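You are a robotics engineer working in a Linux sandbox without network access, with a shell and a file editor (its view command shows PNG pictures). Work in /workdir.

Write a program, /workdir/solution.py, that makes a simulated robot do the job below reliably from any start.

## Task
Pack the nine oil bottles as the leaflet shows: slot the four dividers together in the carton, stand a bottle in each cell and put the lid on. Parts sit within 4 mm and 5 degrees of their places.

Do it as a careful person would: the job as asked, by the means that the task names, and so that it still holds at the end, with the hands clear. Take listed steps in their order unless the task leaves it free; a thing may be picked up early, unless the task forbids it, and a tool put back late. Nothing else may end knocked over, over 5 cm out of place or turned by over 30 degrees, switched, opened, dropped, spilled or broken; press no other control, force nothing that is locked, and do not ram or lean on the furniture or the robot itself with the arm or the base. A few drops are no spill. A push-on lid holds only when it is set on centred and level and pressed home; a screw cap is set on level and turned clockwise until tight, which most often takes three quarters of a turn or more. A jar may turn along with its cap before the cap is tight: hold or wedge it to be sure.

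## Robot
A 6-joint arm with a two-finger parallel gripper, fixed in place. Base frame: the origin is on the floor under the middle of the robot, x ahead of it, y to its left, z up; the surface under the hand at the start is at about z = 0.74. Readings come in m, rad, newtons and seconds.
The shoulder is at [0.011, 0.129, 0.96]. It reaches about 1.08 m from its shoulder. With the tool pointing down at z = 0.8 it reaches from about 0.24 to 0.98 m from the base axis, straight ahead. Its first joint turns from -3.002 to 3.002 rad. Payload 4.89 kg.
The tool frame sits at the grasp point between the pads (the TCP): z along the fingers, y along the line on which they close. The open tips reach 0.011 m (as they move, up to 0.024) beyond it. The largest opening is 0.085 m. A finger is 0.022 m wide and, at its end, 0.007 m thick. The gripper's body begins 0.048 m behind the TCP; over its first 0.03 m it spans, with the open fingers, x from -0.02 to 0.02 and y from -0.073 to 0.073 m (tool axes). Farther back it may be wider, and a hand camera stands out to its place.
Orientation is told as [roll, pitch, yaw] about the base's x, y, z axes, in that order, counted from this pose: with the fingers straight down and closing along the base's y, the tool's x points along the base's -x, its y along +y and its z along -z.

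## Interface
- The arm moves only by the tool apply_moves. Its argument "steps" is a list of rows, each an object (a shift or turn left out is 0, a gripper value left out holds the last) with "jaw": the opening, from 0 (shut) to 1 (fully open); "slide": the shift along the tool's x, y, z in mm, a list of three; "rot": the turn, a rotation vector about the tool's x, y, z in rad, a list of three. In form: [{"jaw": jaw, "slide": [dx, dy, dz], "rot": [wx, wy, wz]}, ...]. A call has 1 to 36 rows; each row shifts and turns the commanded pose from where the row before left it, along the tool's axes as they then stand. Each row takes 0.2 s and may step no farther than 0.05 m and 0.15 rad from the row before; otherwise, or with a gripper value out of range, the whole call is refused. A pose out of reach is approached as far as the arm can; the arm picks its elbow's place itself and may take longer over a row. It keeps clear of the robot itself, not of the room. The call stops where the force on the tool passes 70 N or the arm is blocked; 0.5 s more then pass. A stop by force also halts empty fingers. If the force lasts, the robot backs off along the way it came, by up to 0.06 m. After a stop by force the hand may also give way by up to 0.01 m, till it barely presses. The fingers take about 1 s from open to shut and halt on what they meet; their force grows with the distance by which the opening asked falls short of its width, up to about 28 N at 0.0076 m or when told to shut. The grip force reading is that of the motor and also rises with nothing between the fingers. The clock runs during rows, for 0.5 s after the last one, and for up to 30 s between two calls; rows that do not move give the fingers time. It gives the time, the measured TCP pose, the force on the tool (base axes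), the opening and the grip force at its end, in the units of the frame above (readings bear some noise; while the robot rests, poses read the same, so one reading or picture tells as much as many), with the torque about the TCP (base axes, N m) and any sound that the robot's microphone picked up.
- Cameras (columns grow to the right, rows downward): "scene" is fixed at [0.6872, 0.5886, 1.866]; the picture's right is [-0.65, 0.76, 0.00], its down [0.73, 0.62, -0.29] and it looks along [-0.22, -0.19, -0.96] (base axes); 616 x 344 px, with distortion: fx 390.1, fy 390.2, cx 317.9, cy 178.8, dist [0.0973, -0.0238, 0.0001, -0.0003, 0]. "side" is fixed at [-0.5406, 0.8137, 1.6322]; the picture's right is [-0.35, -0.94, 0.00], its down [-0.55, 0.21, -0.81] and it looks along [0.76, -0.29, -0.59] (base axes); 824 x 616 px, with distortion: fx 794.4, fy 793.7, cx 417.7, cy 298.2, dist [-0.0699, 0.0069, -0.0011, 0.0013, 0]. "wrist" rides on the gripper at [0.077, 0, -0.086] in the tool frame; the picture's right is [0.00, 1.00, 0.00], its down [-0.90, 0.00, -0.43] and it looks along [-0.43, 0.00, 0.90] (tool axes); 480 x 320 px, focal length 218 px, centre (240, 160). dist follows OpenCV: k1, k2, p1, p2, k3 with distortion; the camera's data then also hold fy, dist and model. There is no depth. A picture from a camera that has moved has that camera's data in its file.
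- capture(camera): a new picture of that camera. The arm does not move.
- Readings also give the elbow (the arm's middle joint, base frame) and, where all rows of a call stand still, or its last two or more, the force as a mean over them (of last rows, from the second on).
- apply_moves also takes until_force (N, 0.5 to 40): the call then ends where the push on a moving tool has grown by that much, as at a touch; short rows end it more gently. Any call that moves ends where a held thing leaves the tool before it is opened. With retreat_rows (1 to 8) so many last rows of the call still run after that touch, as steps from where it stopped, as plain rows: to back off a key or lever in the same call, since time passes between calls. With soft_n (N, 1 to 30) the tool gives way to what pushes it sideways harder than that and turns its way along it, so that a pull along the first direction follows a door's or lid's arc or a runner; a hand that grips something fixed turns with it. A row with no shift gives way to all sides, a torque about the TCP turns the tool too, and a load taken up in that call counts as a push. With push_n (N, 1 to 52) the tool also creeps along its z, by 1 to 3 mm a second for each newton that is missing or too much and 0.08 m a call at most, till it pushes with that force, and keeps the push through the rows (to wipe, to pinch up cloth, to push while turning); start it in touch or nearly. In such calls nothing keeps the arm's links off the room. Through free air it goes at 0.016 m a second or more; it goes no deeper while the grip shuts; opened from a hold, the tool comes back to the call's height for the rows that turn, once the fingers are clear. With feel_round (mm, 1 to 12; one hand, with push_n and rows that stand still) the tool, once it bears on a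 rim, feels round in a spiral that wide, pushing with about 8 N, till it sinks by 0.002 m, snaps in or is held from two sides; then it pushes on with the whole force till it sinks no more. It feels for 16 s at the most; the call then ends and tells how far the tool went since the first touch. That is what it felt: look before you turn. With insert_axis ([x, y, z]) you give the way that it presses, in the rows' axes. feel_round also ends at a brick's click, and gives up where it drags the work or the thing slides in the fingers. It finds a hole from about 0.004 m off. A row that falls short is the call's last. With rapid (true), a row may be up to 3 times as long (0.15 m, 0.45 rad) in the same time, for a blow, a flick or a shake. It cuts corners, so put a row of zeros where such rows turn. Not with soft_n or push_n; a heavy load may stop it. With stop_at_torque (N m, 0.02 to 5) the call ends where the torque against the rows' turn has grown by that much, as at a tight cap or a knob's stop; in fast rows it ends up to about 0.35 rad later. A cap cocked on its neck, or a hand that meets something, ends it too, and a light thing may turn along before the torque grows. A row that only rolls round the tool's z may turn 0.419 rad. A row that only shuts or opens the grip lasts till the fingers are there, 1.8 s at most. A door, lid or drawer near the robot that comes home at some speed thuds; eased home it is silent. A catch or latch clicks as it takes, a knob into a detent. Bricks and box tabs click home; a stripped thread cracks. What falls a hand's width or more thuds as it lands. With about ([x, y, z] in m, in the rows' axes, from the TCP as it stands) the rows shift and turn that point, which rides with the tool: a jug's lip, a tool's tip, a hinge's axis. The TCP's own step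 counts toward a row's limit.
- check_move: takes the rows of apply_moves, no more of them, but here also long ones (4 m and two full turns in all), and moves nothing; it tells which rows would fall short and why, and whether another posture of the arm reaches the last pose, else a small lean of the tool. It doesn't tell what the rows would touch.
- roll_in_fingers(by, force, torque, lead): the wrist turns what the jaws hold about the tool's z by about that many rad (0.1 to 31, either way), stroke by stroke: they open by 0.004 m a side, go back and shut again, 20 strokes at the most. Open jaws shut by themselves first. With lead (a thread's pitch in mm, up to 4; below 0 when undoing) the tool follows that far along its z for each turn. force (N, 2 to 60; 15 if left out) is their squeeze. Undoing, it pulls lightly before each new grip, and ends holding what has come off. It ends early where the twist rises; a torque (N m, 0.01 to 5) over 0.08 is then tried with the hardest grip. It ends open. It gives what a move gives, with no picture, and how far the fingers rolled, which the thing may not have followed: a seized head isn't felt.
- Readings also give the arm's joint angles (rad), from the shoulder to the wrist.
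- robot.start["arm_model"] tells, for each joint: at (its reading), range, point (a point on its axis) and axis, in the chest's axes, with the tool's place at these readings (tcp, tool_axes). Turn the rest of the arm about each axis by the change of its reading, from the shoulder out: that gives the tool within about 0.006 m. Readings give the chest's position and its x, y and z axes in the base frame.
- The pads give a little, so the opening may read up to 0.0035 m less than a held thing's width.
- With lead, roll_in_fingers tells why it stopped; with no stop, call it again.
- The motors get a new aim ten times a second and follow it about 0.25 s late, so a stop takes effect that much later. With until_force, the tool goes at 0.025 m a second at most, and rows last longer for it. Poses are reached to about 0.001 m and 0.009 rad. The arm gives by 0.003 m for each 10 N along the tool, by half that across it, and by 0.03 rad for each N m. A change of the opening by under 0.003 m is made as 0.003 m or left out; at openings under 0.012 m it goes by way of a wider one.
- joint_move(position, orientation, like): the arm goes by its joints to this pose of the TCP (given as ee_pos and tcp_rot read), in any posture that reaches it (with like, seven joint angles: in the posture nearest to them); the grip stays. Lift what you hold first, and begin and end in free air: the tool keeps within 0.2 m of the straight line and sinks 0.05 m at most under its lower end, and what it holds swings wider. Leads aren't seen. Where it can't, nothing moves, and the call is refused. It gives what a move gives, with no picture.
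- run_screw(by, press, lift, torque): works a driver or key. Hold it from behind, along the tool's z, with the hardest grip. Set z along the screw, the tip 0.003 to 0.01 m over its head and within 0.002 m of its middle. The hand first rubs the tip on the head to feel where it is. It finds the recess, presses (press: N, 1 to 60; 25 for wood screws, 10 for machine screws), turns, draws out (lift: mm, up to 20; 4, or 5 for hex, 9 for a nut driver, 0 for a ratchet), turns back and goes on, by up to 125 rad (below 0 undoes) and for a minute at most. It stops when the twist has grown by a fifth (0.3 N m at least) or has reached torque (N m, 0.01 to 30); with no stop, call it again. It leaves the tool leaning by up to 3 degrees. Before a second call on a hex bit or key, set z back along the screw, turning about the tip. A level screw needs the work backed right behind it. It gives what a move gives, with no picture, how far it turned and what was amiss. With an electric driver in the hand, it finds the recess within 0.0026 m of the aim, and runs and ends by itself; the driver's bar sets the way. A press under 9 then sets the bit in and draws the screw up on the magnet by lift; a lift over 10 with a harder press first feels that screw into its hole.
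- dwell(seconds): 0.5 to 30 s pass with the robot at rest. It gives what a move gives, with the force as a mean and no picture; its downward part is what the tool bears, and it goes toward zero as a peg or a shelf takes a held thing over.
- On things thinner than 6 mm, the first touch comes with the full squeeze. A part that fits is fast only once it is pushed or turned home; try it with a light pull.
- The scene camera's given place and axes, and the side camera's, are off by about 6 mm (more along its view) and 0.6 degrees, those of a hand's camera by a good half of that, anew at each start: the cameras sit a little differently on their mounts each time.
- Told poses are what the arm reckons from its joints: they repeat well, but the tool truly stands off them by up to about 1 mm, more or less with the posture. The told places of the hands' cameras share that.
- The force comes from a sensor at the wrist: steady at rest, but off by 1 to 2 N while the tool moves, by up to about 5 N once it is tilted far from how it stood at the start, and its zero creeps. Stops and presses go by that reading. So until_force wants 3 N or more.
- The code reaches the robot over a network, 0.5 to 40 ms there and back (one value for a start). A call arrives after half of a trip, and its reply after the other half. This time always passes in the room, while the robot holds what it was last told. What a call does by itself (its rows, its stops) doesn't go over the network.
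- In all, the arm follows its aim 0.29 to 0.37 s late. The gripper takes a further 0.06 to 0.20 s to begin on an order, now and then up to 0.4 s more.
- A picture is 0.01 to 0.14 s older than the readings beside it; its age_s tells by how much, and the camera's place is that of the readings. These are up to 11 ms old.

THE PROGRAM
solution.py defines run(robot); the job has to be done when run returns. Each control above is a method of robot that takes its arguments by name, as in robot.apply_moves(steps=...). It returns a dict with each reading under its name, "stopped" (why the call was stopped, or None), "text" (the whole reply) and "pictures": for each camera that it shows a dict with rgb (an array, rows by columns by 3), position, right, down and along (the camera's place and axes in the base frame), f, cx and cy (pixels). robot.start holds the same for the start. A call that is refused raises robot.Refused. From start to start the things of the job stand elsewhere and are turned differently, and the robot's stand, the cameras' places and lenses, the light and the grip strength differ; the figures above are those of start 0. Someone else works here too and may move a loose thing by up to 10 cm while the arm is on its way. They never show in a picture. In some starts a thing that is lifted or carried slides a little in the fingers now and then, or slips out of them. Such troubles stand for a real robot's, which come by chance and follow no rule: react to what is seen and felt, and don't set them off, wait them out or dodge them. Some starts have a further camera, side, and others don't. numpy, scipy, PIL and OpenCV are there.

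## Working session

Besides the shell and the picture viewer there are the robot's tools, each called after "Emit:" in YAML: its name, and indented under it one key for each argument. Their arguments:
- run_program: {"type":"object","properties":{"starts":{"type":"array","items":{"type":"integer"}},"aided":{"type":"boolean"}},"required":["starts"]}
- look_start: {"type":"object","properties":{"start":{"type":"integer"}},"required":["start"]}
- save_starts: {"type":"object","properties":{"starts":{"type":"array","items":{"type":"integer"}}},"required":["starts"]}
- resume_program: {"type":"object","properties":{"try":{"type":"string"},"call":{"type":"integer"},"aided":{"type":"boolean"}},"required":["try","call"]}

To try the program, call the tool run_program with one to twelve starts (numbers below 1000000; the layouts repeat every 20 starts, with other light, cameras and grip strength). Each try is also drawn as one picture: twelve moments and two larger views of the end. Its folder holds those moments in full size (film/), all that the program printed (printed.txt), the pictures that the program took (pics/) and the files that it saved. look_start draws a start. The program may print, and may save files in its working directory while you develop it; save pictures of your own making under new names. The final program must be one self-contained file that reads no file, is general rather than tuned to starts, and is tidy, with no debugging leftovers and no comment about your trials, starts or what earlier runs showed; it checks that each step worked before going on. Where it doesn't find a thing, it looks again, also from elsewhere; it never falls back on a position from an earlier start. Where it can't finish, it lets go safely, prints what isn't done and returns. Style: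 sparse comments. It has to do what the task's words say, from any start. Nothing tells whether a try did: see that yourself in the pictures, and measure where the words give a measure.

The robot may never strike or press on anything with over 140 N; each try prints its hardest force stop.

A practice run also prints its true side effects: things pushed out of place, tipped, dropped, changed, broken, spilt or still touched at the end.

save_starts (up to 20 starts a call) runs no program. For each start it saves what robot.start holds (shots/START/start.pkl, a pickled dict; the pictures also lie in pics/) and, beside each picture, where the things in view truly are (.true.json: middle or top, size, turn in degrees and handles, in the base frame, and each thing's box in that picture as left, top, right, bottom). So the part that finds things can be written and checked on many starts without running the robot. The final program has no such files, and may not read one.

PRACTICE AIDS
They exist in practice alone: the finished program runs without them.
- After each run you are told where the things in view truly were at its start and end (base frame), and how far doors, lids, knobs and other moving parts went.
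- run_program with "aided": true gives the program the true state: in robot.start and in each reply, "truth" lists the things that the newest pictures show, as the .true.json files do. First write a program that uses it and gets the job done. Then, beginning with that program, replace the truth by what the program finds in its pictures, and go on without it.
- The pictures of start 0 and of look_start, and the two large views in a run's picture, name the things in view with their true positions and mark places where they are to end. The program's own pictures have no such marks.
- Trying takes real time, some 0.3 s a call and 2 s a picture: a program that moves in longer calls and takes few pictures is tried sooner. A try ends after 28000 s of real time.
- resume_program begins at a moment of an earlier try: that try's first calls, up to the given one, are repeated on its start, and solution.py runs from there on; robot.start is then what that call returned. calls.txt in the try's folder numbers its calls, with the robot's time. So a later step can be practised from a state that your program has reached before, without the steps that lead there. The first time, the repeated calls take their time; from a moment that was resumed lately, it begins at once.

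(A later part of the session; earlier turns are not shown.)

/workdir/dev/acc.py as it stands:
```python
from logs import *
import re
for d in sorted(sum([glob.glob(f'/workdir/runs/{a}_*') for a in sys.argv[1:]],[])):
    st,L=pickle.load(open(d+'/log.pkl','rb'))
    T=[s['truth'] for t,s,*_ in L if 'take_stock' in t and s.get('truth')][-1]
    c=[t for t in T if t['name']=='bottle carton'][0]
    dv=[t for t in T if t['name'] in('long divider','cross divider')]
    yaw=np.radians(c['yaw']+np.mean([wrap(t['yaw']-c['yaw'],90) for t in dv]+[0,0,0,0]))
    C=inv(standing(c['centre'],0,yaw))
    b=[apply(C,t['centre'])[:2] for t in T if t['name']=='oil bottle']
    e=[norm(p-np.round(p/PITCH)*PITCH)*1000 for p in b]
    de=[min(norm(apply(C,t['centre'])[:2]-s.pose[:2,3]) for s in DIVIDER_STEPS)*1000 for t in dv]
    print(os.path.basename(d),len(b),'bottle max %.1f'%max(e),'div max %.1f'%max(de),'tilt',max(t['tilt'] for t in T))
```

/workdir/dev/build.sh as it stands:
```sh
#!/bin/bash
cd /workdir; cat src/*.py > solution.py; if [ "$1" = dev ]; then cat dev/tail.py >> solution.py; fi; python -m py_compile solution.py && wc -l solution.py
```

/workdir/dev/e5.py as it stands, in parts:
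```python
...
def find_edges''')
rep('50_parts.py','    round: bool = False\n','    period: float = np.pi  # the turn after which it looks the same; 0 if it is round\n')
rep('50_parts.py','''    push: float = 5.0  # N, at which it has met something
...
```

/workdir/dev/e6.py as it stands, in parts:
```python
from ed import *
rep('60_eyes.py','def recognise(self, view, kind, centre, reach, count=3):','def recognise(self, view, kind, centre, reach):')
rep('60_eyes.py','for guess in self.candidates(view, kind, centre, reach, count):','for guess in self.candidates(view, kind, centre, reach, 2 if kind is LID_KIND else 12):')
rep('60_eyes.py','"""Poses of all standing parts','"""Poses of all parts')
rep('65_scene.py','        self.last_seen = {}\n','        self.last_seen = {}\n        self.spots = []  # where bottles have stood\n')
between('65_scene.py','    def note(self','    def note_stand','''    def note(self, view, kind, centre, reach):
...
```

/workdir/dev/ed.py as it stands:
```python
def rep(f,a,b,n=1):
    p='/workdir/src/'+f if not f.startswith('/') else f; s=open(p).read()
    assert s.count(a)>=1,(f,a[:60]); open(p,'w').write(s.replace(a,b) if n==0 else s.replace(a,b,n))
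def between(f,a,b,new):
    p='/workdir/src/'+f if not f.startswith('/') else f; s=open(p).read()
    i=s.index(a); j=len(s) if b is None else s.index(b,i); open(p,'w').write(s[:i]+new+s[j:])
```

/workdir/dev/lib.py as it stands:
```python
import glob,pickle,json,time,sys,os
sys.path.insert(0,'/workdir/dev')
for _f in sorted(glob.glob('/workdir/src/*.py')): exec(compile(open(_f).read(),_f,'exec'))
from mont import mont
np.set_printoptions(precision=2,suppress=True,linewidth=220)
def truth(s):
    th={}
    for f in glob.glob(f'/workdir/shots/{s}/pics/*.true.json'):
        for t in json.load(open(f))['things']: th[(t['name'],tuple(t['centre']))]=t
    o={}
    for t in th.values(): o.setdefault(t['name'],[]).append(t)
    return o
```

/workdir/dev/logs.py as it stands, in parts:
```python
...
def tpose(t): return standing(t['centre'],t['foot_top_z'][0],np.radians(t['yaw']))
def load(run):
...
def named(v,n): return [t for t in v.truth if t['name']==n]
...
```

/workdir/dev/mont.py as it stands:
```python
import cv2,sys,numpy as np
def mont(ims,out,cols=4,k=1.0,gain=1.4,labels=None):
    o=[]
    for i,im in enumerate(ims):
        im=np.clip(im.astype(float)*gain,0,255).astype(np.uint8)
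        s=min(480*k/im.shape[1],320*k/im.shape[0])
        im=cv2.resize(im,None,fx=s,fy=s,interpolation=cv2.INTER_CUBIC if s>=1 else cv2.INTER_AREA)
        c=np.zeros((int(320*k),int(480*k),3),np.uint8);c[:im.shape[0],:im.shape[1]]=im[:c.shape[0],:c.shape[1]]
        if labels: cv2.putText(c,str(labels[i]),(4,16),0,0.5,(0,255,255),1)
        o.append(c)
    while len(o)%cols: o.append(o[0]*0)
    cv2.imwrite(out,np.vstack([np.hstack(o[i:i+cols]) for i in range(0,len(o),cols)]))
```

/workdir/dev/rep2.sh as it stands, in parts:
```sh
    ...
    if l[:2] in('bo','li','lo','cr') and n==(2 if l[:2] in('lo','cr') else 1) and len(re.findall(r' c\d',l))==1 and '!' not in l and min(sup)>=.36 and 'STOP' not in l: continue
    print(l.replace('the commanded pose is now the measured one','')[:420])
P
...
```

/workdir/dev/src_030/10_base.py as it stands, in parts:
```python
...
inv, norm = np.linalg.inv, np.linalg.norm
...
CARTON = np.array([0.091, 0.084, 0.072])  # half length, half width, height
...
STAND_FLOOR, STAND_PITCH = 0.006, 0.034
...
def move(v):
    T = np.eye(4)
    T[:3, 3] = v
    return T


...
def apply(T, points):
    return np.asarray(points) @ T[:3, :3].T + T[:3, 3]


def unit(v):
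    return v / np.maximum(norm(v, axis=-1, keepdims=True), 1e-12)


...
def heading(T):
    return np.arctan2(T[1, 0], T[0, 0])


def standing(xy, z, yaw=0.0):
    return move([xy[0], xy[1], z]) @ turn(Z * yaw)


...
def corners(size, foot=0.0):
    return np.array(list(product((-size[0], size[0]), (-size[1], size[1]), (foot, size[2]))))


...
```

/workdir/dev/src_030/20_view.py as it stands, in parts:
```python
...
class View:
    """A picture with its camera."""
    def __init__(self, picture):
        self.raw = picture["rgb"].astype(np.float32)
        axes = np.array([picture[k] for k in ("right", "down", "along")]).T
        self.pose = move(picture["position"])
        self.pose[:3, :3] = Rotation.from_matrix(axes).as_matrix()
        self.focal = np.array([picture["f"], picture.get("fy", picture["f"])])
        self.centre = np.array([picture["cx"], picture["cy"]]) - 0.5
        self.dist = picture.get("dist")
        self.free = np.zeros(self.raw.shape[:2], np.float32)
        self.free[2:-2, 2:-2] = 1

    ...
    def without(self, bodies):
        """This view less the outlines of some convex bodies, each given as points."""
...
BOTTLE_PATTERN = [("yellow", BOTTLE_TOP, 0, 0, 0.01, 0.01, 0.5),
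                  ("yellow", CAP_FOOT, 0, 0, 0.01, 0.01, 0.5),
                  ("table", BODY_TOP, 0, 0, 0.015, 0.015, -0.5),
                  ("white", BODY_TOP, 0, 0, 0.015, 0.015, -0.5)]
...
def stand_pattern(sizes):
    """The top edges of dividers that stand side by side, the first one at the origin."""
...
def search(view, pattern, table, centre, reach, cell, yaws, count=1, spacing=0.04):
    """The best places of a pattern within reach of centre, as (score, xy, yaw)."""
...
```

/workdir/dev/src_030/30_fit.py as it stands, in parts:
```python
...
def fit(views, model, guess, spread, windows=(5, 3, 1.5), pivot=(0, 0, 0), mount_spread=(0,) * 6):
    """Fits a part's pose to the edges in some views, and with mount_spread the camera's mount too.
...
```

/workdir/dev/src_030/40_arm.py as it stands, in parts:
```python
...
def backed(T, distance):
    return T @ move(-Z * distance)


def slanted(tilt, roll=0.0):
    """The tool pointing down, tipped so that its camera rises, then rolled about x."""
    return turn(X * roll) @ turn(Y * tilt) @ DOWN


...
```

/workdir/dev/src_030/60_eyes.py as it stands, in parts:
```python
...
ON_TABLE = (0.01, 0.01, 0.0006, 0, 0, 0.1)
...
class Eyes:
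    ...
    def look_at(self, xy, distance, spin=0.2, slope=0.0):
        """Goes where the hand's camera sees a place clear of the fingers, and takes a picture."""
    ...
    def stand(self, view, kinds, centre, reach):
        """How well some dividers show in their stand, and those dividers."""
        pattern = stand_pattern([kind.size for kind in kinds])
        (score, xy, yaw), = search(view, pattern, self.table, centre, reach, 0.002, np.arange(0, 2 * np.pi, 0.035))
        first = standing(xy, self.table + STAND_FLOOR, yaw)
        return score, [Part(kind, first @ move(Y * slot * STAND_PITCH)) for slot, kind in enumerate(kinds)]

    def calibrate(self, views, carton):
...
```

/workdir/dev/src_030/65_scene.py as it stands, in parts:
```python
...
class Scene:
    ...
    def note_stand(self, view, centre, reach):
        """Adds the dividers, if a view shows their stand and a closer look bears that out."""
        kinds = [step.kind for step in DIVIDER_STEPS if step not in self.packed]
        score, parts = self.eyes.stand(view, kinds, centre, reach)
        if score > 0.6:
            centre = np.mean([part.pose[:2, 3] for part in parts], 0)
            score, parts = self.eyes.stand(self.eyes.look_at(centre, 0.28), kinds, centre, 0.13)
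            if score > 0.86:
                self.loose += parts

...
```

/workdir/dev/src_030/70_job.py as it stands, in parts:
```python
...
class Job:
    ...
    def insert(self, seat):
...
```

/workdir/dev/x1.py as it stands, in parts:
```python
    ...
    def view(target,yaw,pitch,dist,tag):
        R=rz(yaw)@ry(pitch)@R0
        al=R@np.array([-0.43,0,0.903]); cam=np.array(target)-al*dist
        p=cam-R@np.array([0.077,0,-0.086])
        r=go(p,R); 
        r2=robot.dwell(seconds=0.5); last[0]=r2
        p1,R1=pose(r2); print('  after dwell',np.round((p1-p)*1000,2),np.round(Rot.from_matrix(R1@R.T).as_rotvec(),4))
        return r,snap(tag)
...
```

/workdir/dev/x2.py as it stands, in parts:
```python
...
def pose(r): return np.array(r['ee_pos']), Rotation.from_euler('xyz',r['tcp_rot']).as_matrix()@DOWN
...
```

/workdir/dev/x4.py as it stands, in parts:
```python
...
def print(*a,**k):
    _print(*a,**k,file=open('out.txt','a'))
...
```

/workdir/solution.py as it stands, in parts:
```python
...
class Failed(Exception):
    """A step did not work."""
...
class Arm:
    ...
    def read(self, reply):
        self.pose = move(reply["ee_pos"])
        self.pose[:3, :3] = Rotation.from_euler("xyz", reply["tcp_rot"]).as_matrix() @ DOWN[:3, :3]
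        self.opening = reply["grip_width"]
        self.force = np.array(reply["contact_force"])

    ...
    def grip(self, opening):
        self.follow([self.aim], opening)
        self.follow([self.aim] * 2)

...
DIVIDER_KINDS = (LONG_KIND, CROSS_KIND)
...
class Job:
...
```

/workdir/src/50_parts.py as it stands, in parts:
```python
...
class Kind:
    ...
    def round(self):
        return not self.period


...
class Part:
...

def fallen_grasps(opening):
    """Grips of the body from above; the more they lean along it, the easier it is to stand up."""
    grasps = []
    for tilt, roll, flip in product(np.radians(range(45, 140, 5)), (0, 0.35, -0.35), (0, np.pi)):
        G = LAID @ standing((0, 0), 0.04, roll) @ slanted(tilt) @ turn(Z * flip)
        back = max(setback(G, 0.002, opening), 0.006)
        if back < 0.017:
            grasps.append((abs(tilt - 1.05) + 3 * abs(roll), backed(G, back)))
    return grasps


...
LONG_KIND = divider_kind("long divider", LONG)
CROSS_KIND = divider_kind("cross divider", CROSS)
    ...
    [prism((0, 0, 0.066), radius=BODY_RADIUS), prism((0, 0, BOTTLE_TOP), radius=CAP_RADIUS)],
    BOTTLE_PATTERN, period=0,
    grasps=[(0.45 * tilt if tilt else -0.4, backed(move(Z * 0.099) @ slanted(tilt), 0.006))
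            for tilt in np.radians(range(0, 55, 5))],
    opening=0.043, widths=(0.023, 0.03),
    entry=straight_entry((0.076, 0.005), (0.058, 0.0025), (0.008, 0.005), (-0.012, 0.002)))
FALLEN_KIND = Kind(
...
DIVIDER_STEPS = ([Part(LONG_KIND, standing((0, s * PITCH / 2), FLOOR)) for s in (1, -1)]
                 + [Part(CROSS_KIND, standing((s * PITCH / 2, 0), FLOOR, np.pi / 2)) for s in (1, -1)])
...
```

```bash
cd /workdir && python - <<'E'
import sys; sys.path.insert(0,'dev')
from ed import rep
rep('50_parts.py', """    BOTTLE_PATTERN, period=0,
    grasps=[(0.45 * tilt if tilt else -0.4, backed(move(Z * 0.099) @ slanted(tilt), 0.006))
            for tilt in np.radians(range(0, 55, 5))],
    opening=0.043, widths=(0.023, 0.03),
""", """    BOTTLE_PATTERN, period=0, grasps=cap_grasps(), opening=0.043, widths=(0.023, 0.03),
""")
rep('50_parts.py', """def fallen_grasps(opening):
""", """def cap_grasps():
    \"\"\"Grips of the cap: upright where the arm reaches, so that the bottle hangs along the fingers.\"\"\"
    return [(0.45 * tilt if tilt else -0.4, backed(move(Z * 0.099) @ slanted(tilt), 0.006))
            for tilt in np.radians(range(0, 55, 5))]


def fallen_grasps(opening):
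""")
import glob,json,os,cv2
from mont import mont
fs=sorted(glob.glob('runs/030_start212/pics/*_wrist.json'))
print(' | '.join(os.path.basename(f)[:3]+' %.2f %.2f %.2f'%tuple(json.load(open(f))['position']) for f in fs[20:66]))
E
dev/build.sh
```

```text
124 0.70 0.71 1.00 | 130 0.79 0.64 0.98 | 154 0.76 0.24 0.99 | 158 0.73 0.26 0.91 | 168 0.72 0.60 1.10 | 171 0.76 0.23 1.20 | 175 0.78 0.24 1.08 | 178 0.69 0.31 1.20 | 181 0.78 0.24 1.08 | 184 0.89 0.41 1.20 | 188 0.51 0.76 1.20 | 191 0.22 0.68 1.20 | 194 0.43 0.50 1.20 | 198 0.72 0.60 1.10 | 201 0.77 0.23 1.20 | 204 0.78 0.24 1.08 | 207 0.69 0.31 1.20 | 211 0.78 0.24 1.08 | 214 0.89 0.41 1.20 | 217 0.78 0.24 1.08 | 220 0.51 0.76 1.20 | 224 0.22 0.68 1.20 | 227 0.43 0.50 1.20 | 230 0.72 0.60 1.10 | 233 0.77 0.23 1.20 | 237 0.78 0.24 1.08 | 240 0.69 0.31 1.20 | 243 0.78 0.24 1.08 | 246 0.89 0.40 1.20 | 249 0.51 0.76 1.20 | 253 0.22 0.68 1.20 | 256 0.43 0.50 1.20 | 259 0.72 0.60 1.10 | 262 0.76 0.23 1.20 | 265 0.78 0.24 1.08 | 269 0.69 0.31 1.20 | 272 0.78 0.24 1.08 | 275 0.89 0.40 1.20 | 278 0.78 0.24 1.08 | 281 0.75 0.24 0.99 | 286 0.74 0.26 0.91 | 291 0.74 0.26 1.00 | 295 0.71 0.50 1.02 | 301 0.77 0.60 1.00 | 324 0.75 0.29 0.98 | 328 0.75 0.30 0.90
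1406 solution.py
```

```bash
cd /workdir && python - <<'E'
import sys,cv2; sys.path.insert(0,'dev')
from mont import mont
n=[154,175,278,281]
mont([cv2.imread(f'runs/030_start212/pics/{i}_wrist.png') for i in n],'v/a.png',cols=2,labels=n,gain=1.3,k=1.4)
E
cd dev && cat > t30.py <<'E'
from lib import *
def load(d,n):
    p=json.load(open(f'{d}/pics/{n:03d}_wrist.json')); p['rgb']=cv2.imread(f'{d}/pics/{n:03d}_wrist.png')[...,::-1]; return View(p)
d='/workdir/runs/030_start212'
E_=Eyes(None,None)
for n in (171,175,181,204,211,217,237,243,265,272,278):
    v=load(d,n)
    sc,parts=E_.stand(v,[CROSS_KIND]*2,np.array([.778,.24]),.13)
    one=E_.stand(v,[CROSS_KIND],np.array([.778,.24]),.13)
    print(n,'%.2f'%sc,[(p.pose[:2,3]*1000).round() for p in parts],np.degrees(heading(parts[0].pose)).round(),'single %.2f'%one[0],(one[1][0].pose[:2,3]*1000).round(),[ '%.2f'%max(fit([v],CROSS_KIND.edges,p.pose,ON_TABLE,w).support for w in ((3,1.5),(9,5,3,1.5))) for p in parts])
E
python t30.py
```

```text
171 0.97 [array([767., 231.]), array([790., 256.])] -41.0 single 1.12 [769. 229.] ['0.53', '0.53']
175 0.91 [array([767., 228.]), array([790., 254.])] -41.0 single 1.19 [769. 229.] ['0.54', '0.96']
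181 0.90 [array([767., 228.]), array([790., 254.])] -41.0 single 1.18 [769. 229.] ['1.00', '0.54']
204 0.95 [array([766., 229.]), array([788., 255.])] -41.0 single 1.19 [769. 229.] ['1.00', '0.66']
211 0.91 [array([766., 229.]), array([788., 255.])] -41.0 single 1.19 [769. 229.] ['1.00', '0.54']
217 0.91 [array([766., 229.]), array([788., 255.])] -41.0 single 1.19 [769. 229.] ['0.77', '0.96']
237 0.91 [array([766., 229.]), array([788., 255.])] -41.0 single 1.19 [769. 229.] ['1.00', '0.54']
243 0.95 [array([766., 229.]), array([788., 255.])] -41.0 single 1.20 [769. 229.] ['0.77', '0.54']
265 0.95 [array([766., 229.]), array([788., 255.])] -41.0 single 1.20 [769. 229.] ['0.77', '0.54']
272 0.92 [array([769., 229.]), array([791., 255.])] -41.0 single 1.17 [788. 255.] ['0.54', '0.65']
278 0.94 [array([766., 229.]), array([788., 255.])] -41.0 single 1.20 [769. 229.] ['1.00', '0.54']
```

View /workdir/v/a.png

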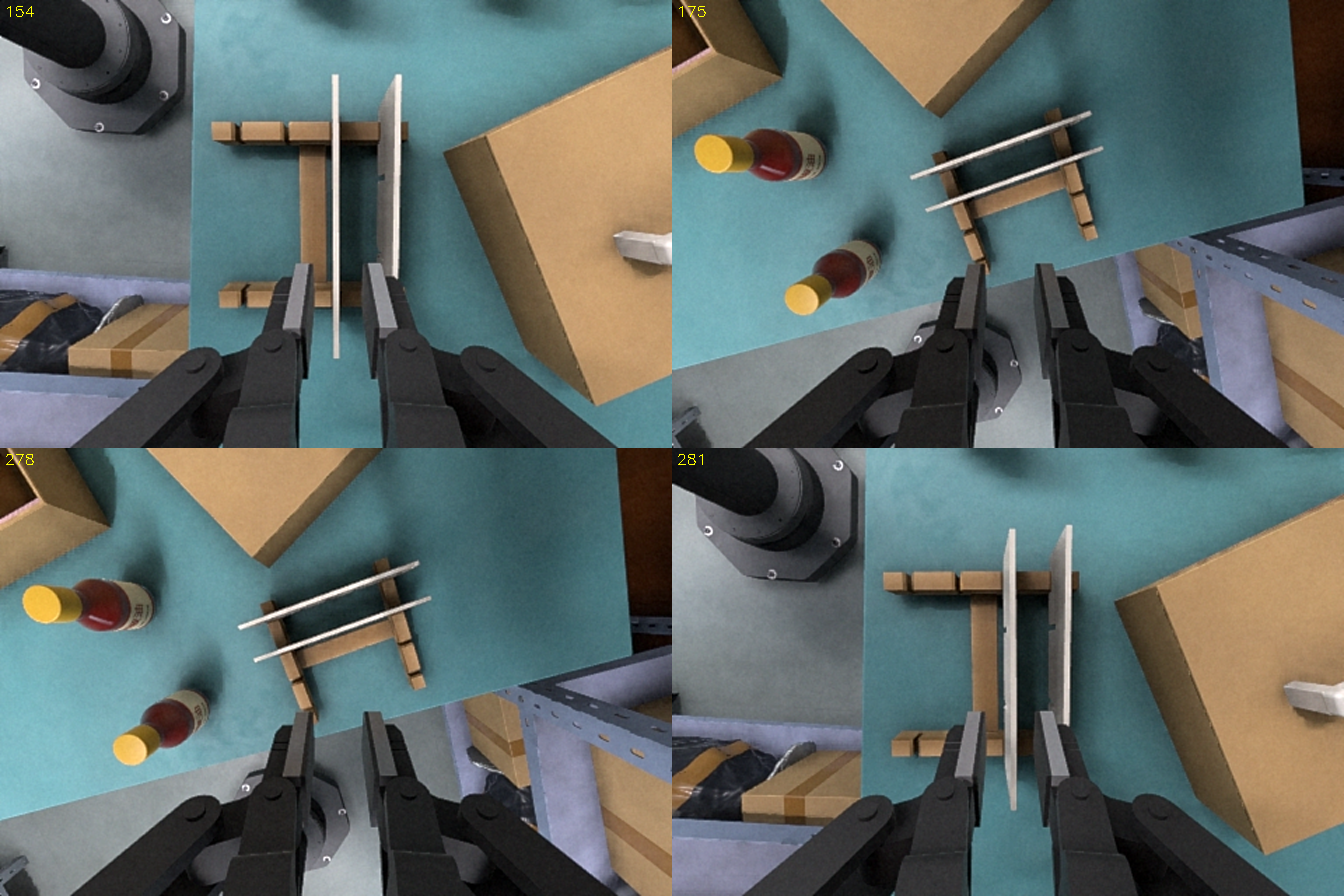

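```bash
cd /workdir && python - <<'E'
import sys; sys.path.insert(0,'dev')
from ed import rep
rep('60_eyes.py', """        (score, xy, yaw), = search(view, pattern, self.table, centre, reach, 0.002, np.arange(0, 2 * np.pi, 0.035))
        first = standing(xy, self.table + STAND_FLOOR, yaw)
        return score, [Part(kind, first @ move(Y * slot * STAND_PITCH)) for slot, kind in enumerate(kinds)]
""", """        (_, xy, yaw), = search(view, pattern, self.table, centre, reach, 0.002, np.arange(0, 2 * np.pi, 0.035))
        slots = apply(standing(xy, 0, yaw), np.outer(range(len(kinds)), Y * STAND_PITCH))[:, :2]
        # Each divider may lean in its slot.
        hits = [search(view, stand_pattern([kind.size]), self.table, slot, 0.006, 0.001,
                       yaw + np.arange(-2, 3) * 0.015)[0] for kind, slot in zip(kinds, slots)]
        return (np.mean([score for score, _, _ in hits]),
                [Part(kind, standing(xy, self.table + STAND_FLOOR, yaw)) for kind, (_, xy, yaw) in zip(kinds, hits)])
""")
E
cd dev && cat logs.py && python t30.py | cut -c1-70
```

```text
from lib import *
def tpose(t): return standing(t['centre'],t['foot_top_z'][0],np.radians(t['yaw']))
def load(run):
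    st,L=pickle.load(open(f'/workdir/runs/{run}/log.pkl','rb'))
    class R: start=st
    arm=Arm(R); out=[]
    for i,(t,s,r,mount,n) in enumerate(L):
        if 'wrist' not in s['pictures']: continue
        arm.read(r); arm.follow=lambda *a:None; R.capture=staticmethod(lambda camera:s); E=Eyes(R,arm); E.mount=mount; E.spread=ON_TABLE
        v=E.snap(); v.tool=E.tool(v); v.tag=t; v.i=i; v.truth=s.get('truth',[]); v.opening=arm.opening; v.eyes=E; out.append(v)
    return out
def named(v,n): return [t for t in v.truth if t['name']==n]
def draw(v,model,pose,k=2,crop=None):
    im=np.clip(v.rgb[...,::-1]*1.2+(1-v.free[...,None])*[0,0,25],0,255).astype(np.uint8); im=cv2.resize(im,None,fx=k,fy=k,interpolation=cv2.INTER_CUBIC)
    p,n,uv,c=find_edges(v,model,pose,1.5); q=v.project(apply(pose,p)); ok=c&(abs(((q-uv)*n).sum(1))<.8)
    for a,o in zip(q,ok): cv2.circle(im,tuple(np.round((a+.5)*k-.5).astype(int)),1,(0,255,0) if o else (0,0,255),-1)
    return im
171 1.09 [array([768., 230.]), array([788., 254.])] -41.0 single 1.16 
175 1.22 [array([769., 229.]), array([788., 253.])] -41.0 single 1.21 
181 1.22 [array([769., 229.]), array([788., 253.])] -41.0 single 1.21 
204 1.22 [array([769., 229.]), array([788., 253.])] -41.0 single 1.22 
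211 1.22 [array([769., 229.]), array([788., 253.])] -41.0 single 1.21 
217 1.22 [array([769., 229.]), array([788., 254.])] -41.0 single 1.21 
237 1.22 [array([769., 229.]), array([788., 254.])] -41.0 single 1.21 
243 1.22 [array([769., 229.]), array([788., 253.])] -41.0 single 1.22 
265 1.22 [array([769., 229.]), array([788., 253.])] -41.0 single 1.22 
272 1.22 [array([770., 230.]), array([788., 253.])] -41.0 single 1.23 
278 1.22 [array([769., 229.]), array([788., 254.])] -41.0 single 1.21 
```

```bash
cd /workdir/dev && cat > t31.py <<'E'
from logs import *
runs=[os.path.basename(d) for a in sys.argv[1:] for d in sorted(glob.glob(f'/workdir/runs/{a}_*'))]
ALL=[s.kind for s in DIVIDER_STEPS]; TR={};FA={};ER=[]
for run in runs:
    V=load(run); st,L=pickle.load(open(f'/workdir/runs/{run}/log.pkl','rb'))
    for v in V:
        dv=[t for t in v.truth if 'divider' in t['name'] and t['name']!='divider stand' and t['centre'][2]>.777]
        ray=v.pose[:3,:3]@unit(np.array([0,-.2,1])); c=(v.pose[:3,3]+ray*(.8-v.pose[2,3])/ray[2])[:2]
        if 'note_stand' in v.tag and dv:
            kinds=[LONG_KIND]*sum(t['name'][0]=='l' for t in dv)+[CROSS_KIND]*sum(t['name'][0]=='c' for t in dv)
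            sc,P=v.eyes.stand(v,kinds,c,.13)
            e=max(min(norm(p.pose[:2,3]-t['centre'][:2]) for t in dv if t['name']==p.kind.name) for p in P)
            if e<.01: TR.setdefault(len(kinds),[]).append(sc); ER.append(e*1000)
            else: FA.setdefault(len(kinds),[]).append((round(sc,2),run,v.i,'ns'))
        elif ('take_stock' in v.tag or 'survey' in v.tag or 'lid_is' in v.tag or ('calibrate' in v.tag and v.i==2)) and 'note_stand' not in v.tag:
            for n in (1,2,4):
                sc,P=v.eyes.stand(v,ALL[-n:],c,.13)
                if min([norm(p.pose[:2,3]-t['centre'][:2]) for t in dv for p in P]+[1])>.06: FA.setdefault(n,[]).append((round(sc,2),run,v.i))
for n in sorted(TR): print('true',n,len(TR[n]),np.sort(TR[n])[:5],np.median(TR[n]).round(2))
for n in sorted(FA): print('false',n,len(FA[n]),[(float(a[0]),)+a[1:] for a in sorted(FA[n],reverse=True)[:4]])
print('err',np.percentile(ER,(50,90,100)))
E
(OMP_NUM_THREADS=1 timeout 560 python t31.py 021 026 > /tmp/mc1.txt 2>&1 & OMP_NUM_THREADS=1 timeout 560 python t31.py 028 031 > /tmp/mc2.txt 2>&1; wait); cat /tmp/mc1.txt /tmp/mc2.txt
```

```text
true 2 1 [1.24] 1.24
true 4 52 [1.14 1.14 1.14 1.15 1.15] 1.17
false 1 135 [(1.11, '021_start84', 113), (1.11, '021_start84', 96), (1.11, '021_start84', 77), (1.1, '021_start78', 38)]
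false 2 132 [(0.59, '021_start84', 77), (0.58, '021_start84', 96), (0.58, '021_start75', 81), (0.57, '021_start84', 113)]
false 4 129 [(0.44, '021_start78', 2), (0.43, '026_start76', 2), (0.43, '021_start85', 2), (0.43, '021_start82', 2)]
err [1.42 2.57 3.66]
true 2 2 [1.24 1.25] 1.24
true 4 20 [1.16 1.17 1.17 1.18 1.18] 1.19
false 1 150 [(1.14, '028_start97', 52), (1.13, '031_start84', 81), (1.12, '031_start84', 82), (1.12, '031_start84', 78)]
false 2 145 [(0.69, '028_start87', 2), (0.6, '028_start97', 52), (0.59, '031_start84', 47), (0.59, '028_start93', 85)]
false 4 139 [(0.45, '031_start73', 2), (0.45, '028_start90', 74), (0.44, '031_start78', 2), (0.43, '028_start97', 52)]
err [1.29 1.77 2.33]
```

```bash
cd /workdir && python - <<'E'
import sys; sys.path.insert(0,'dev')
from ed import rep
rep('65_scene.py', """        score, parts = self.eyes.stand(view, kinds, centre, reach)
        if score > 0.6:
            centre = np.mean([part.pose[:2, 3] for part in parts], 0)
            score, parts = self.eyes.stand(self.eyes.look_at(centre, 0.28), kinds, centre, 0.13)
            if score > 0.86:
""", """        carton = [apply(self.carton, corners(CARTON))]
        score, parts = self.eyes.stand(view.without(carton), kinds, centre, reach)
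        if score > 0.6:
            centre = np.mean([part.pose[:2, 3] for part in parts], 0)
            score, parts = self.eyes.stand(self.eyes.look_at(centre, 0.28).without(carton), kinds, centre, 0.13)
            if score > 0.9:
""")
rep('/workdir/dev/t31.py', """    for v in V:
""", """    ct=None
    for v in V:
        ct=(named(v,'bottle carton') or [ct])[0]
        if ct is not None and any(k in v.tag for k in ('survey','take_stock','calibrate')): v=v.without([apply(tpose(ct),corners(CARTON))])
        if 'lid_is' in v.tag: continue
""")
rep('/workdir/dev/t31.py', """            for n in (1,2,4):
                sc,P=v.eyes.stand(v,ALL[-n:],c,.13)""", """            for n in (1,):
                sc,P=v.eyes.stand(v,ALL[-n:],c,.3)""")
E
cd dev; (OMP_NUM_THREADS=1 timeout 560 python t31.py 021 026 > /tmp/mc1.txt 2>&1 & OMP_NUM_THREADS=1 timeout 560 python t31.py 028 031 > /tmp/mc2.txt 2>&1; wait); cat /tmp/mc1.txt /tmp/mc2.txt
```

```text
true 2 1 [1.24] 1.24
true 4 52 [1.14 1.14 1.14 1.15 1.15] 1.17
false 1 95 [(0.9, '026_start80', 8), (0.89, '021_start80', 8), (0.89, '021_start78', 85), (0.88, '021_start77', 2)]
err [1.42 2.57 3.66]
true 2 2 [1.24 1.25] 1.24
true 4 20 [1.16 1.16 1.17 1.17 1.18] 1.19
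false 1 94 [(0.89, '028_start98', 77), (0.88, '031_start73', 8), (0.86, '028_start97', 78), (0.86, '028_start94', 8)]
err [1.39 1.87 2.68]
```

```bash
cd /workdir && sed -i 's/            if score > 0.9:/            if score > 1.0:/' src/65_scene.py && grep -n "score >" src/*.py && cat dev/tail_drop.py && dev/build.sh && cd dev && (OMP_NUM_THREADS=1 python t27.py 21 > /tmp/mc1.txt 2>&1 & OMP_NUM_THREADS=1 python t27.py 22 > /tmp/mc2.txt 2>&1; wait); cat /tmp/mc1.txt /tmp/mc2.txt
```

```text
src/60_eyes.py:57:        return [standing(xy, self.table, yaw) for score, xy, yaw in hits if score > 0.35]
src/65_scene.py:94:        if score > 0.6:
src/65_scene.py:97:            if score > 1.0:

# ---- divider drop test
def work(s):
    rng = np.random.default_rng(int(s.robot.start['pictures']['scene']['position'][0] * 1e6) % 1000)
    s.prepare()
    arm, scene = s.arm, s.scene
    for i in range(10):
        kind = (LONG_KIND, CROSS_KIND)[i % 2]
        step = [x for x in DIVIDER_STEPS if x.kind is kind][0]
        SPY.step = 'drop'; say(f'\ndrop@{len(LOG)}/{SPY.n}', end=' ')
        s.pick(kind, s.ways(kind, scene.carton @ step.pose))
        h = rng.uniform(-0.02, 0.045); arm.go(raised(arm.aim, h))
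        arm.grip(0.02); p = s.part; s.part = None; s.eyes.snap(); scene.forget(p)
        ts = [(t['tilt'], t['centre'][2]) for t in SPY.truth if 'divider' in t['name'] and 'stand' not in t['name']]
        say('h %.0f' % (90 + 1000 * h), ts, end=' ')
        if any(t > 6 or abs(z - .778) > .002 for t, z in ts): s.eyes.look_at(p.pose[:2, 3], 0.3); break
Job.work = work
1411 solution.py
18 carton r0.842 a-48  2.0
3 carton r0.935 a8 FAIL cross divider r0.732 a-51;  0.7
4 carton r0.798 a-71 FAIL lid r1.069 a86;  0.3
19 carton r0.925 a19  1.3
240 2
3 carton r0.911 a-8  1.3
3 carton r0.905 a1 FAIL cross divider r0.701 a-58;  0.6
12 carton r0.911 a3  1.3
19 carton r0.940 a-88 FAIL long divider r0.827 a-43;  0.6
3 carton r0.919 a-85 FAIL long divider r0.687 a-81;  0.7
3 carton r0.909 a-1 FAIL cross divider r0.708 a-45;  0.5
253 4
```

```bash
cd /workdir && cat > dev/tail_drop2.py <<'E'

_pick, DONE = Job.pick, set()
def pick(s, kind, targets):
    r = _pick(s, kind, targets); n = len(s.scene.packed)
    if kind in DIVIDER_KINDS and n not in DONE:
        DONE.add(n); s.arm.grip(0.02); s.arm.grip(0); raise Failed('test drop')
    return r
Job.pick = pick
E
dev/build.sh dev && cat dev/tail_drop2.py >> solution.py
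```

```text
1485 solution.py
```

Emit:
run_program:
  starts: [104,112,119,102]
  aided: true

```text
start 104: the program ran to its end; ended at 1106 s after 608 calls; force stops 0; side effects: none; picture: runs/033_start104/film.png
truly, at the start (base frame, m): bottle carton middle [0.765, 0.328, 0.776], turned -44.0 degrees; long divider middle [0.871, 0.02, 0.778], turned -16.0 degrees; cross divider middle [0.89, 0.085, 0.778], turned -16.0 degrees; long divider middle [0.88, 0.053, 0.778], turned -16.0 degrees; cross divider middle [0.899, 0.118, 0.778], turned -16.0 degrees; oil bottle middle [0.484, 0.432, 0.794], turned -3.0 degrees; oil bottle middle [0.653, 0.622, 0.794], turned -146.0 degrees; oil bottle middle [0.523, 0.52, 0.794], turned -119.0 degrees; oil bottle middle [0.861, 0.458, 0.794], turned 153.0 degrees; oil bottle middle [0.704, 0.46, 0.794], turned -139.0 degrees; oil bottle middle [0.571, 0.278, 0.794], turned -26.0 degrees; oil bottle middle [0.613, 0.547, 0.794], turned -92.0 degrees; oil bottle middle [0.769, 0.512, 0.794], turned 135.0 degrees; oil bottle middle [0.459, 0.593, 0.794], turned 140.0 degrees; carton lid middle [1.077, 0.249, 0.789], turned 73.0 degrees
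truly, at the end (base frame, m): bottle carton middle [0.763, 0.331, 0.776], turned -45.0 degrees; long divider middle [0.744, 0.312, 0.776], turned 135.0 degrees; cross divider middle [0.743, 0.35, 0.776], turned 45.0 degrees; long divider middle [0.782, 0.351, 0.776], turned 135.0 degrees; cross divider middle [0.782, 0.313, 0.776], turned -135.0 degrees; oil bottle middle [0.763, 0.253, 0.798], turned -29.0 degrees; oil bottle middle [0.803, 0.37, 0.798], turned 161.0 degrees; oil bottle middle [0.725, 0.37, 0.798], turned -167.0 degrees; oil bottle middle [0.686, 0.331, 0.798], turned 125.0 degrees; oil bottle middle [0.762, 0.408, 0.798], turned -173.0 degrees; oil bottle middle [0.724, 0.292, 0.798], turned -60.0 degrees; oil bottle middle [0.764, 0.33, 0.798], turned -142.0 degrees; oil bottle middle [0.841, 0.331, 0.798], turned 122.0 degrees; oil bottle middle [0.803, 0.292, 0.798], turned 106.0 degrees; carton lid middle [0.765, 0.332, 0.835], turned 135.0 degrees; divider stand middle [0.883, 0.061, 0.752], turned -18.0 degrees
Setback: test drop.
Setback: test drop.
Setback: the long divider slipped out of the fingers.
Setback: test drop.
Setback: test drop.
Setback: the bottle slipped out of the fingers.
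Done: the dividers and the nine bottles are in the carton, and the lid is on.

start 112: the program ran to its end; ended at 1207 s after 705 calls; force stops 0; side effects: none; picture: runs/033_start112/film.png
truly, at the start (base frame, m): bottle carton middle [0.724, 0.6, 0.776], turned -132.0 degrees; long divider middle [0.722, 0.176, 0.778], turned -41.0 degrees; cross divider middle [0.767, 0.227, 0.778], turned -41.0 degrees; long divider middle [0.744, 0.202, 0.778], turned -41.0 degrees; cross divider middle [0.789, 0.253, 0.778], turned -41.0 degrees; oil bottle middle [0.608, 0.329, 0.794], turned -82.0 degrees; oil bottle middle [0.547, 0.602, 0.794], turned -45.0 degrees; oil bottle middle [0.325, 0.888, 0.794], turned 180.0 degrees; oil bottle middle [0.374, 0.658, 0.794], turned -176.0 degrees; oil bottle middle [0.383, 0.802, 0.794], turned -161.0 degrees; oil bottle middle [0.468, 0.58, 0.794], turned 86.0 degrees; oil bottle middle [0.681, 0.426, 0.794], turned -108.0 degrees; oil bottle middle [0.292, 0.721, 0.794], turned -22.0 degrees; oil bottle middle [0.593, 0.804, 0.794], turned 7.0 degrees; carton lid middle [0.897, 0.389, 0.789], turned 74.0 degrees
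truly, at the end (base frame, m): bottle carton middle [0.724, 0.602, 0.776], turned -125.0 degrees; long divider middle [0.702, 0.619, 0.776], turned -125.0 degrees; cross divider middle [0.74, 0.625, 0.776], turned 145.0 degrees; long divider middle [0.747, 0.587, 0.776], turned -125.0 degrees; cross divider middle [0.709, 0.58, 0.776], turned 145.0 degrees; oil bottle middle [0.679, 0.634, 0.798], turned -24.0 degrees; oil bottle middle [0.738, 0.527, 0.798], turned -58.0 degrees; oil bottle middle [0.8, 0.617, 0.798], turned 147.0 degrees; oil bottle middle [0.709, 0.68, 0.798], turned 126.0 degrees; oil bottle middle [0.769, 0.572, 0.798], turned 167.0 degrees; oil bottle middle [0.692, 0.558, 0.798], turned 116.0 degrees; oil bottle middle [0.724, 0.602, 0.798], turned -57.0 degrees; oil bottle middle [0.755, 0.648, 0.798], turned -94.0 degrees; oil bottle middle [0.648, 0.589, 0.798], turned 67.0 degrees; carton lid middle [0.724, 0.602, 0.835], turned 55.0 degrees; leaflet middle [0.904, 0.734, 0.873], turned -43.0 degrees
Setback: test drop.
Setback: test drop.
Setback: test drop.
Setback: test drop.
Setback: the bottle slipped out of the fingers.
Setback: the bottle slipped out of the fingers.
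Done: the dividers and the nine bottles are in the carton, and the lid is on.

start 119: the program ran to its end; ended at 978 s after 574 calls; force stops 0; side effects: none; picture: runs/033_start119/film.png
truly, at the start (base frame, m): bottle carton middle [0.808, 0.504, 0.776], turned -70.0 degrees; long divider middle [0.837, 0.136, 0.778], turned -42.0 degrees; cross divider middle [0.882, 0.187, 0.778], turned -42.0 degrees; long divider middle [0.859, 0.161, 0.778], turned -42.0 degrees; cross divider middle [0.904, 0.212, 0.778], turned -42.0 degrees; oil bottle middle [0.567, 0.538, 0.794], turned -87.0 degrees; oil bottle middle [0.478, 0.572, 0.794], turned -87.0 degrees; oil bottle middle [0.614, 0.796, 0.794], turned -20.0 degrees; oil bottle middle [0.592, 0.708, 0.794], turned -15.0 degrees; oil bottle middle [0.611, 0.438, 0.794], turned -107.0 degrees; oil bottle middle [0.753, 0.693, 0.794], turned 109.0 degrees; oil bottle middle [0.639, 0.335, 0.794], turned 111.0 degrees; oil bottle middle [0.382, 0.666, 0.794], turned -100.0 degrees; oil bottle middle [0.641, 0.624, 0.794], turned 12.0 degrees; carton lid middle [1.016, 0.325, 0.789], turned -40.0 degrees
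truly, at the end (base frame, m): bottle carton middle [0.802, 0.501, 0.776], turned -70.0 degrees; long divider middle [0.776, 0.492, 0.776], turned 110.0 degrees; cross divider middle [0.811, 0.475, 0.776], turned -160.0 degrees; long divider middle [0.828, 0.51, 0.776], turned 110.0 degrees; cross divider middle [0.793, 0.526, 0.776], turned 20.0 degrees; oil bottle middle [0.821, 0.448, 0.798], turned -74.0 degrees; oil bottle middle [0.732, 0.534, 0.798], turned -103.0 degrees; oil bottle middle [0.835, 0.57, 0.798], turned -39.0 degrees; oil bottle middle [0.872, 0.468, 0.798], turned -10.0 degrees; oil bottle middle [0.752, 0.482, 0.798], turned -96.0 degrees; oil bottle middle [0.853, 0.52, 0.798], turned 126.0 degrees; oil bottle middle [0.769, 0.431, 0.798], turned 126.0 degrees; oil bottle middle [0.802, 0.501, 0.798], turned -115.0 degrees; oil bottle middle [0.782, 0.552, 0.798], turned 3.0 degrees; carton lid middle [0.801, 0.499, 0.835], turned -70.0 degrees; leaflet middle [1.012, 0.707, 0.873], turned -43.0 degrees
Setback: test drop.
Setback: test drop.
Setback: test drop.
Setback: test drop.
Done: the dividers and the nine bottles are in the carton, and the lid is on.

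start 102: the program ran to its end; ended at 1023 s after 567 calls; force stops 0; side effects: none; picture: runs/033_start102/film.png
truly, at the start (base frame, m): bottle carton middle [0.745, 0.424, 0.776], turned -44.0 degrees; long divider middle [0.813, 0.089, 0.778], turned -37.0 degrees; cross divider middle [0.854, 0.144, 0.778], turned -37.0 degrees; long divider middle [0.833, 0.116, 0.778], turned -37.0 degrees; cross divider middle [0.874, 0.171, 0.778], turned -37.0 degrees; oil bottle middle [0.783, 0.605, 0.794], turned -15.0 degrees; oil bottle middle [0.658, 0.612, 0.794], turned -80.0 degrees; oil bottle middle [0.651, 0.305, 0.794], turned -113.0 degrees; oil bottle middle [0.491, 0.491, 0.794], turned -12.0 degrees; oil bottle middle [0.621, 0.851, 0.794], turned -38.0 degrees; oil bottle middle [0.504, 0.646, 0.794], turned 41.0 degrees; oil bottle middle [0.449, 0.569, 0.794], turned 89.0 degrees; oil bottle middle [0.577, 0.451, 0.794], turned 21.0 degrees; oil bottle middle [0.562, 0.351, 0.794], turned -157.0 degrees; carton lid middle [0.99, 0.311, 0.789], turned -32.0 degrees
truly, at the end (base frame, m): bottle carton middle [0.745, 0.426, 0.776], turned -43.0 degrees; long divider middle [0.727, 0.406, 0.776], turned -43.0 degrees; cross divider middle [0.765, 0.408, 0.776], turned -133.0 degrees; long divider middle [0.764, 0.446, 0.776], turned 137.0 degrees; cross divider middle [0.726, 0.445, 0.776], turned 47.0 degrees; oil bottle middle [0.708, 0.386, 0.798], turned -52.0 degrees; oil bottle middle [0.823, 0.427, 0.798], turned -96.0 degrees; oil bottle middle [0.746, 0.426, 0.798], turned -137.0 degrees; oil bottle middle [0.706, 0.464, 0.798], turned 18.0 degrees; oil bottle middle [0.668, 0.424, 0.798], turned -60.0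 degrees; oil bottle middle [0.782, 0.466, 0.798], turned -10.0 degrees; oil bottle middle [0.743, 0.503, 0.798], turned 112.0 degrees; oil bottle middle [0.786, 0.388, 0.798], turned 8.0 degrees; oil bottle middle [0.748, 0.349, 0.798], turned -165.0 degrees; carton lid middle [0.746, 0.425, 0.835], turned -43.0 degrees; divider stand middle [0.842, 0.128, 0.752], turned -35.0 degrees
Setback: test drop.
Setback: test drop.
Setback: test drop.
Setback: test drop.
Done: the dividers and the nine bottles are in the carton, and the lid is on.
```

```bash
cd /workdir && dev/build.sh && grep -c "SPY\|test drop\|truth" solution.py; awk 'length>120{print "long line "FNR}' solution.py; cd dev && python t29.py | tail -3; python acc.py 033; grep -ho "stand[0-9.]* stand[0-9.]*" ../runs/033_*/out.txt | tr '\n' ';'; echo; grep -h "STOP\|^up@" ../runs/033_*/out.txt | sed 's/the commanded pose is now the measured one//; s/  */ /g' | cut -c1-260
```

```text
1411 solution.py
0
033_start104 bo7 row 9 rise 79 tilt 0 (array([-0.8, -0.6]), 0, np.float64(33.0))
033_start112 bo4 row 12 rise 125 tilt 20 (array([ 67.83, -48.45]), 90, np.float64(-127.0))
033_start112 bo9 row 10 rise 86 tilt 0 (array([295.53, 180.8 ]), 90, np.float64(-62.0))
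033_start102 9 bottle max 1.7 div max 1.1 tilt 0
033_start104 9 bottle max 1.4 div max 1.5 tilt 1
033_start112 9 bottle max 2.0 div max 1.3 tilt 2
033_start119 9 bottle max 1.7 div max 0.9 tilt 0
stand1.04 stand1.18;stand1.10 stand1.15;stand1.04 stand1.16;stand1.11 stand1.25;stand1.22 stand1.24;stand1.08 stand1.18;stand1.12 stand1.18;stand1.15 stand1.16;stand1.14 stand1.18;stand1.21 stand1.22;stand1.19 stand1.21;stand1.07 stand1.17;stand1.06 stand1.17;stand1.02 stand1.13;stand1.10 stand1.21;stand1.18 stand1.18;stand1.08 stand1.18;stand1.05 stand1.17;stand1.03 stand1.13;stand1.11 stand1.23;stand1.17 stand1.18;
lo0@10/33 c0.1/5 lo0.98[-1 0 0] lo0.80[0 0 0] H[-1 0 0] <call 46 STOP None [0.8125, 0.0896, 0.8908] 0.02 ['heard: thud'] >
lo0@10/33 c0.1/5 lo1.00[0 0 0] lo0.96[0 0 1] H[1 0 0] <call 46 STOP None [0.8716, 0.0188, 0.892] 0.0201 ['heard: thud'] >
lo1@25/123 stand1.15 stand1.16 survey {'bo': 9, 'li': 1, 'lo': 1, 'cr': 2} c0.1/5 lo0.92[ 0 -1 -1]t1 lo0.96[ 0 -1 0]t1 <call 139 STOP stopped in row 10: the held thing left the tool; [0.8792, 0.0476, 0.878] 0.0 [] >
cr2@37/190 c0.1/5 cr0.82[ 0 -2 0]t3 cr0.96[ 0 -2 0]t3 H[ 0 0 -1] <call 204 STOP None [0.8875, 0.0767, 0.8913] 0.0201 ['heard: thud'] >
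cr3@48/260 c0.0/10 cr1.00[0 0 0] cr1.00[1 0 1] H[1 0 0] <call 273 STOP None [0.8987, 0.1095, 0.8915] 0.0201 ['heard: thud'] >
bo7@74/404 c-0.4/0 bo0.90[0 0 0] bo0.79[0 0 0] <call 415 STOP stopped in row 9: the held thing left the tool; [0.6127, 0.5474, 0.9222] 0.0 [] >
lo0@11/46 c0.1/5 lo1.00[-1 0 1] lo0.70[-1 0 1] H[0 0 0] <call 59 STOP None [0.7223, 0.176, 0.8924] 0.0198 ['heard: thud'] >
cr2@33/178 c1.0/20 cr1.00[0 0 1] cr0.71[ 0 -1 1] H[0 0 2] <call 191 STOP None [0.7671, 0.2278, 0.8936] 0.0198 ['heard: thud'] >
cr3@44/245 c0.0/10 cr1.00[0 1 1] cr0.86[0 0 1] H[-1 1 1] <call 259 STOP None [0.7911, 0.2559, 0.8915] 0.0198 ['heard: thud'] >
bo4@55/313 c0.2/20 bo1.00[0 0 0] bo0.97[0 0 0] <call 324 STOP stopped in row 12: the held thing left the tool; [0.5926, 0.8018, 0.9698] 0.0 ['heard: thud'] >
bo9@83/457 c-0.2/0 bo0.97[0 0 0] bo0.88[0 0 1] <call 467 STOP stopped in row 10: the held thing left the tool; [0.3739, 0.6588, 0.9308] 0.0 [] >
up@107/568 survey {'li': 1, 'fa': 1} c4.7/35 fa0.72[1 0 1]t90 fa0.66[0 0 1]t90 <call 598 STOP None [0.384, 0.6971, 0.8025] 0.0643 ['out of reach, approached as far as the arm can: row 5 (row 5: joint 3 at its end (1 is at the shoulder); short by 0.01 m and 0.0
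up@119/617 survey {'li': 1, 'fa': 1} c0.3/30 fa0.77[0 0 0]t90 fa0.81[-1 0 1]t90 survey {'li': 1, 'bo': 1} 
lo0@11/46 c0.1/5 lo1.00[0 0 0] lo0.88[0 0 1] H[0 0 0] <call 60 STOP None [0.8369, 0.1364, 0.8922] 0.0201 ['heard: thud'] >
```

```bash
cd /workdir && wc -l solution.py && python3 -c "import ast;ast.parse(open('solution.py').read());print('ok')" && grep -n "truth\|open(" solution.py | head; cat dev/ends/m.py
```

```text
1411 solution.py
ok
import sys,re,numpy as np
w=lambda a,p:(a+p/2)%p-p/2
for l in open(sys.argv[1]):
    n,c,L,X,B,D=[np.array(x.split(),float) for x in re.split('[CLXBD]',l)]
    a=np.radians(c[2]);R=np.array([[np.cos(a),np.sin(a)],[-np.sin(a),np.cos(a)]])
    loc=lambda p:(p-c[:2])@R.T*1000
    L=L.reshape(2,3);X=X.reshape(2,3);b=loc(B.reshape(9,2));cell=np.round(b/55)
    eL=np.linalg.norm(np.abs(loc(L[:,:2]))-[0,27.5],axis=1);eX=np.linalg.norm(np.abs(loc(X[:,:2]))-[27.5,0],axis=1)
    ang=max(np.abs(np.r_[w(L[:,2]-c[2],180),w(X[:,2]-c[2]-90,180),w(D[2]-c[2],180)]))
    print(int(n[0]),'cells',len({tuple(x) for x in cell}),'bottle %.1f'%np.linalg.norm(b-55*cell,axis=1).max(),'div %.1f'%max(*eL,*eX),'lid %.1f'%np.linalg.norm(loc(D[:2])),'deg',ang)
```

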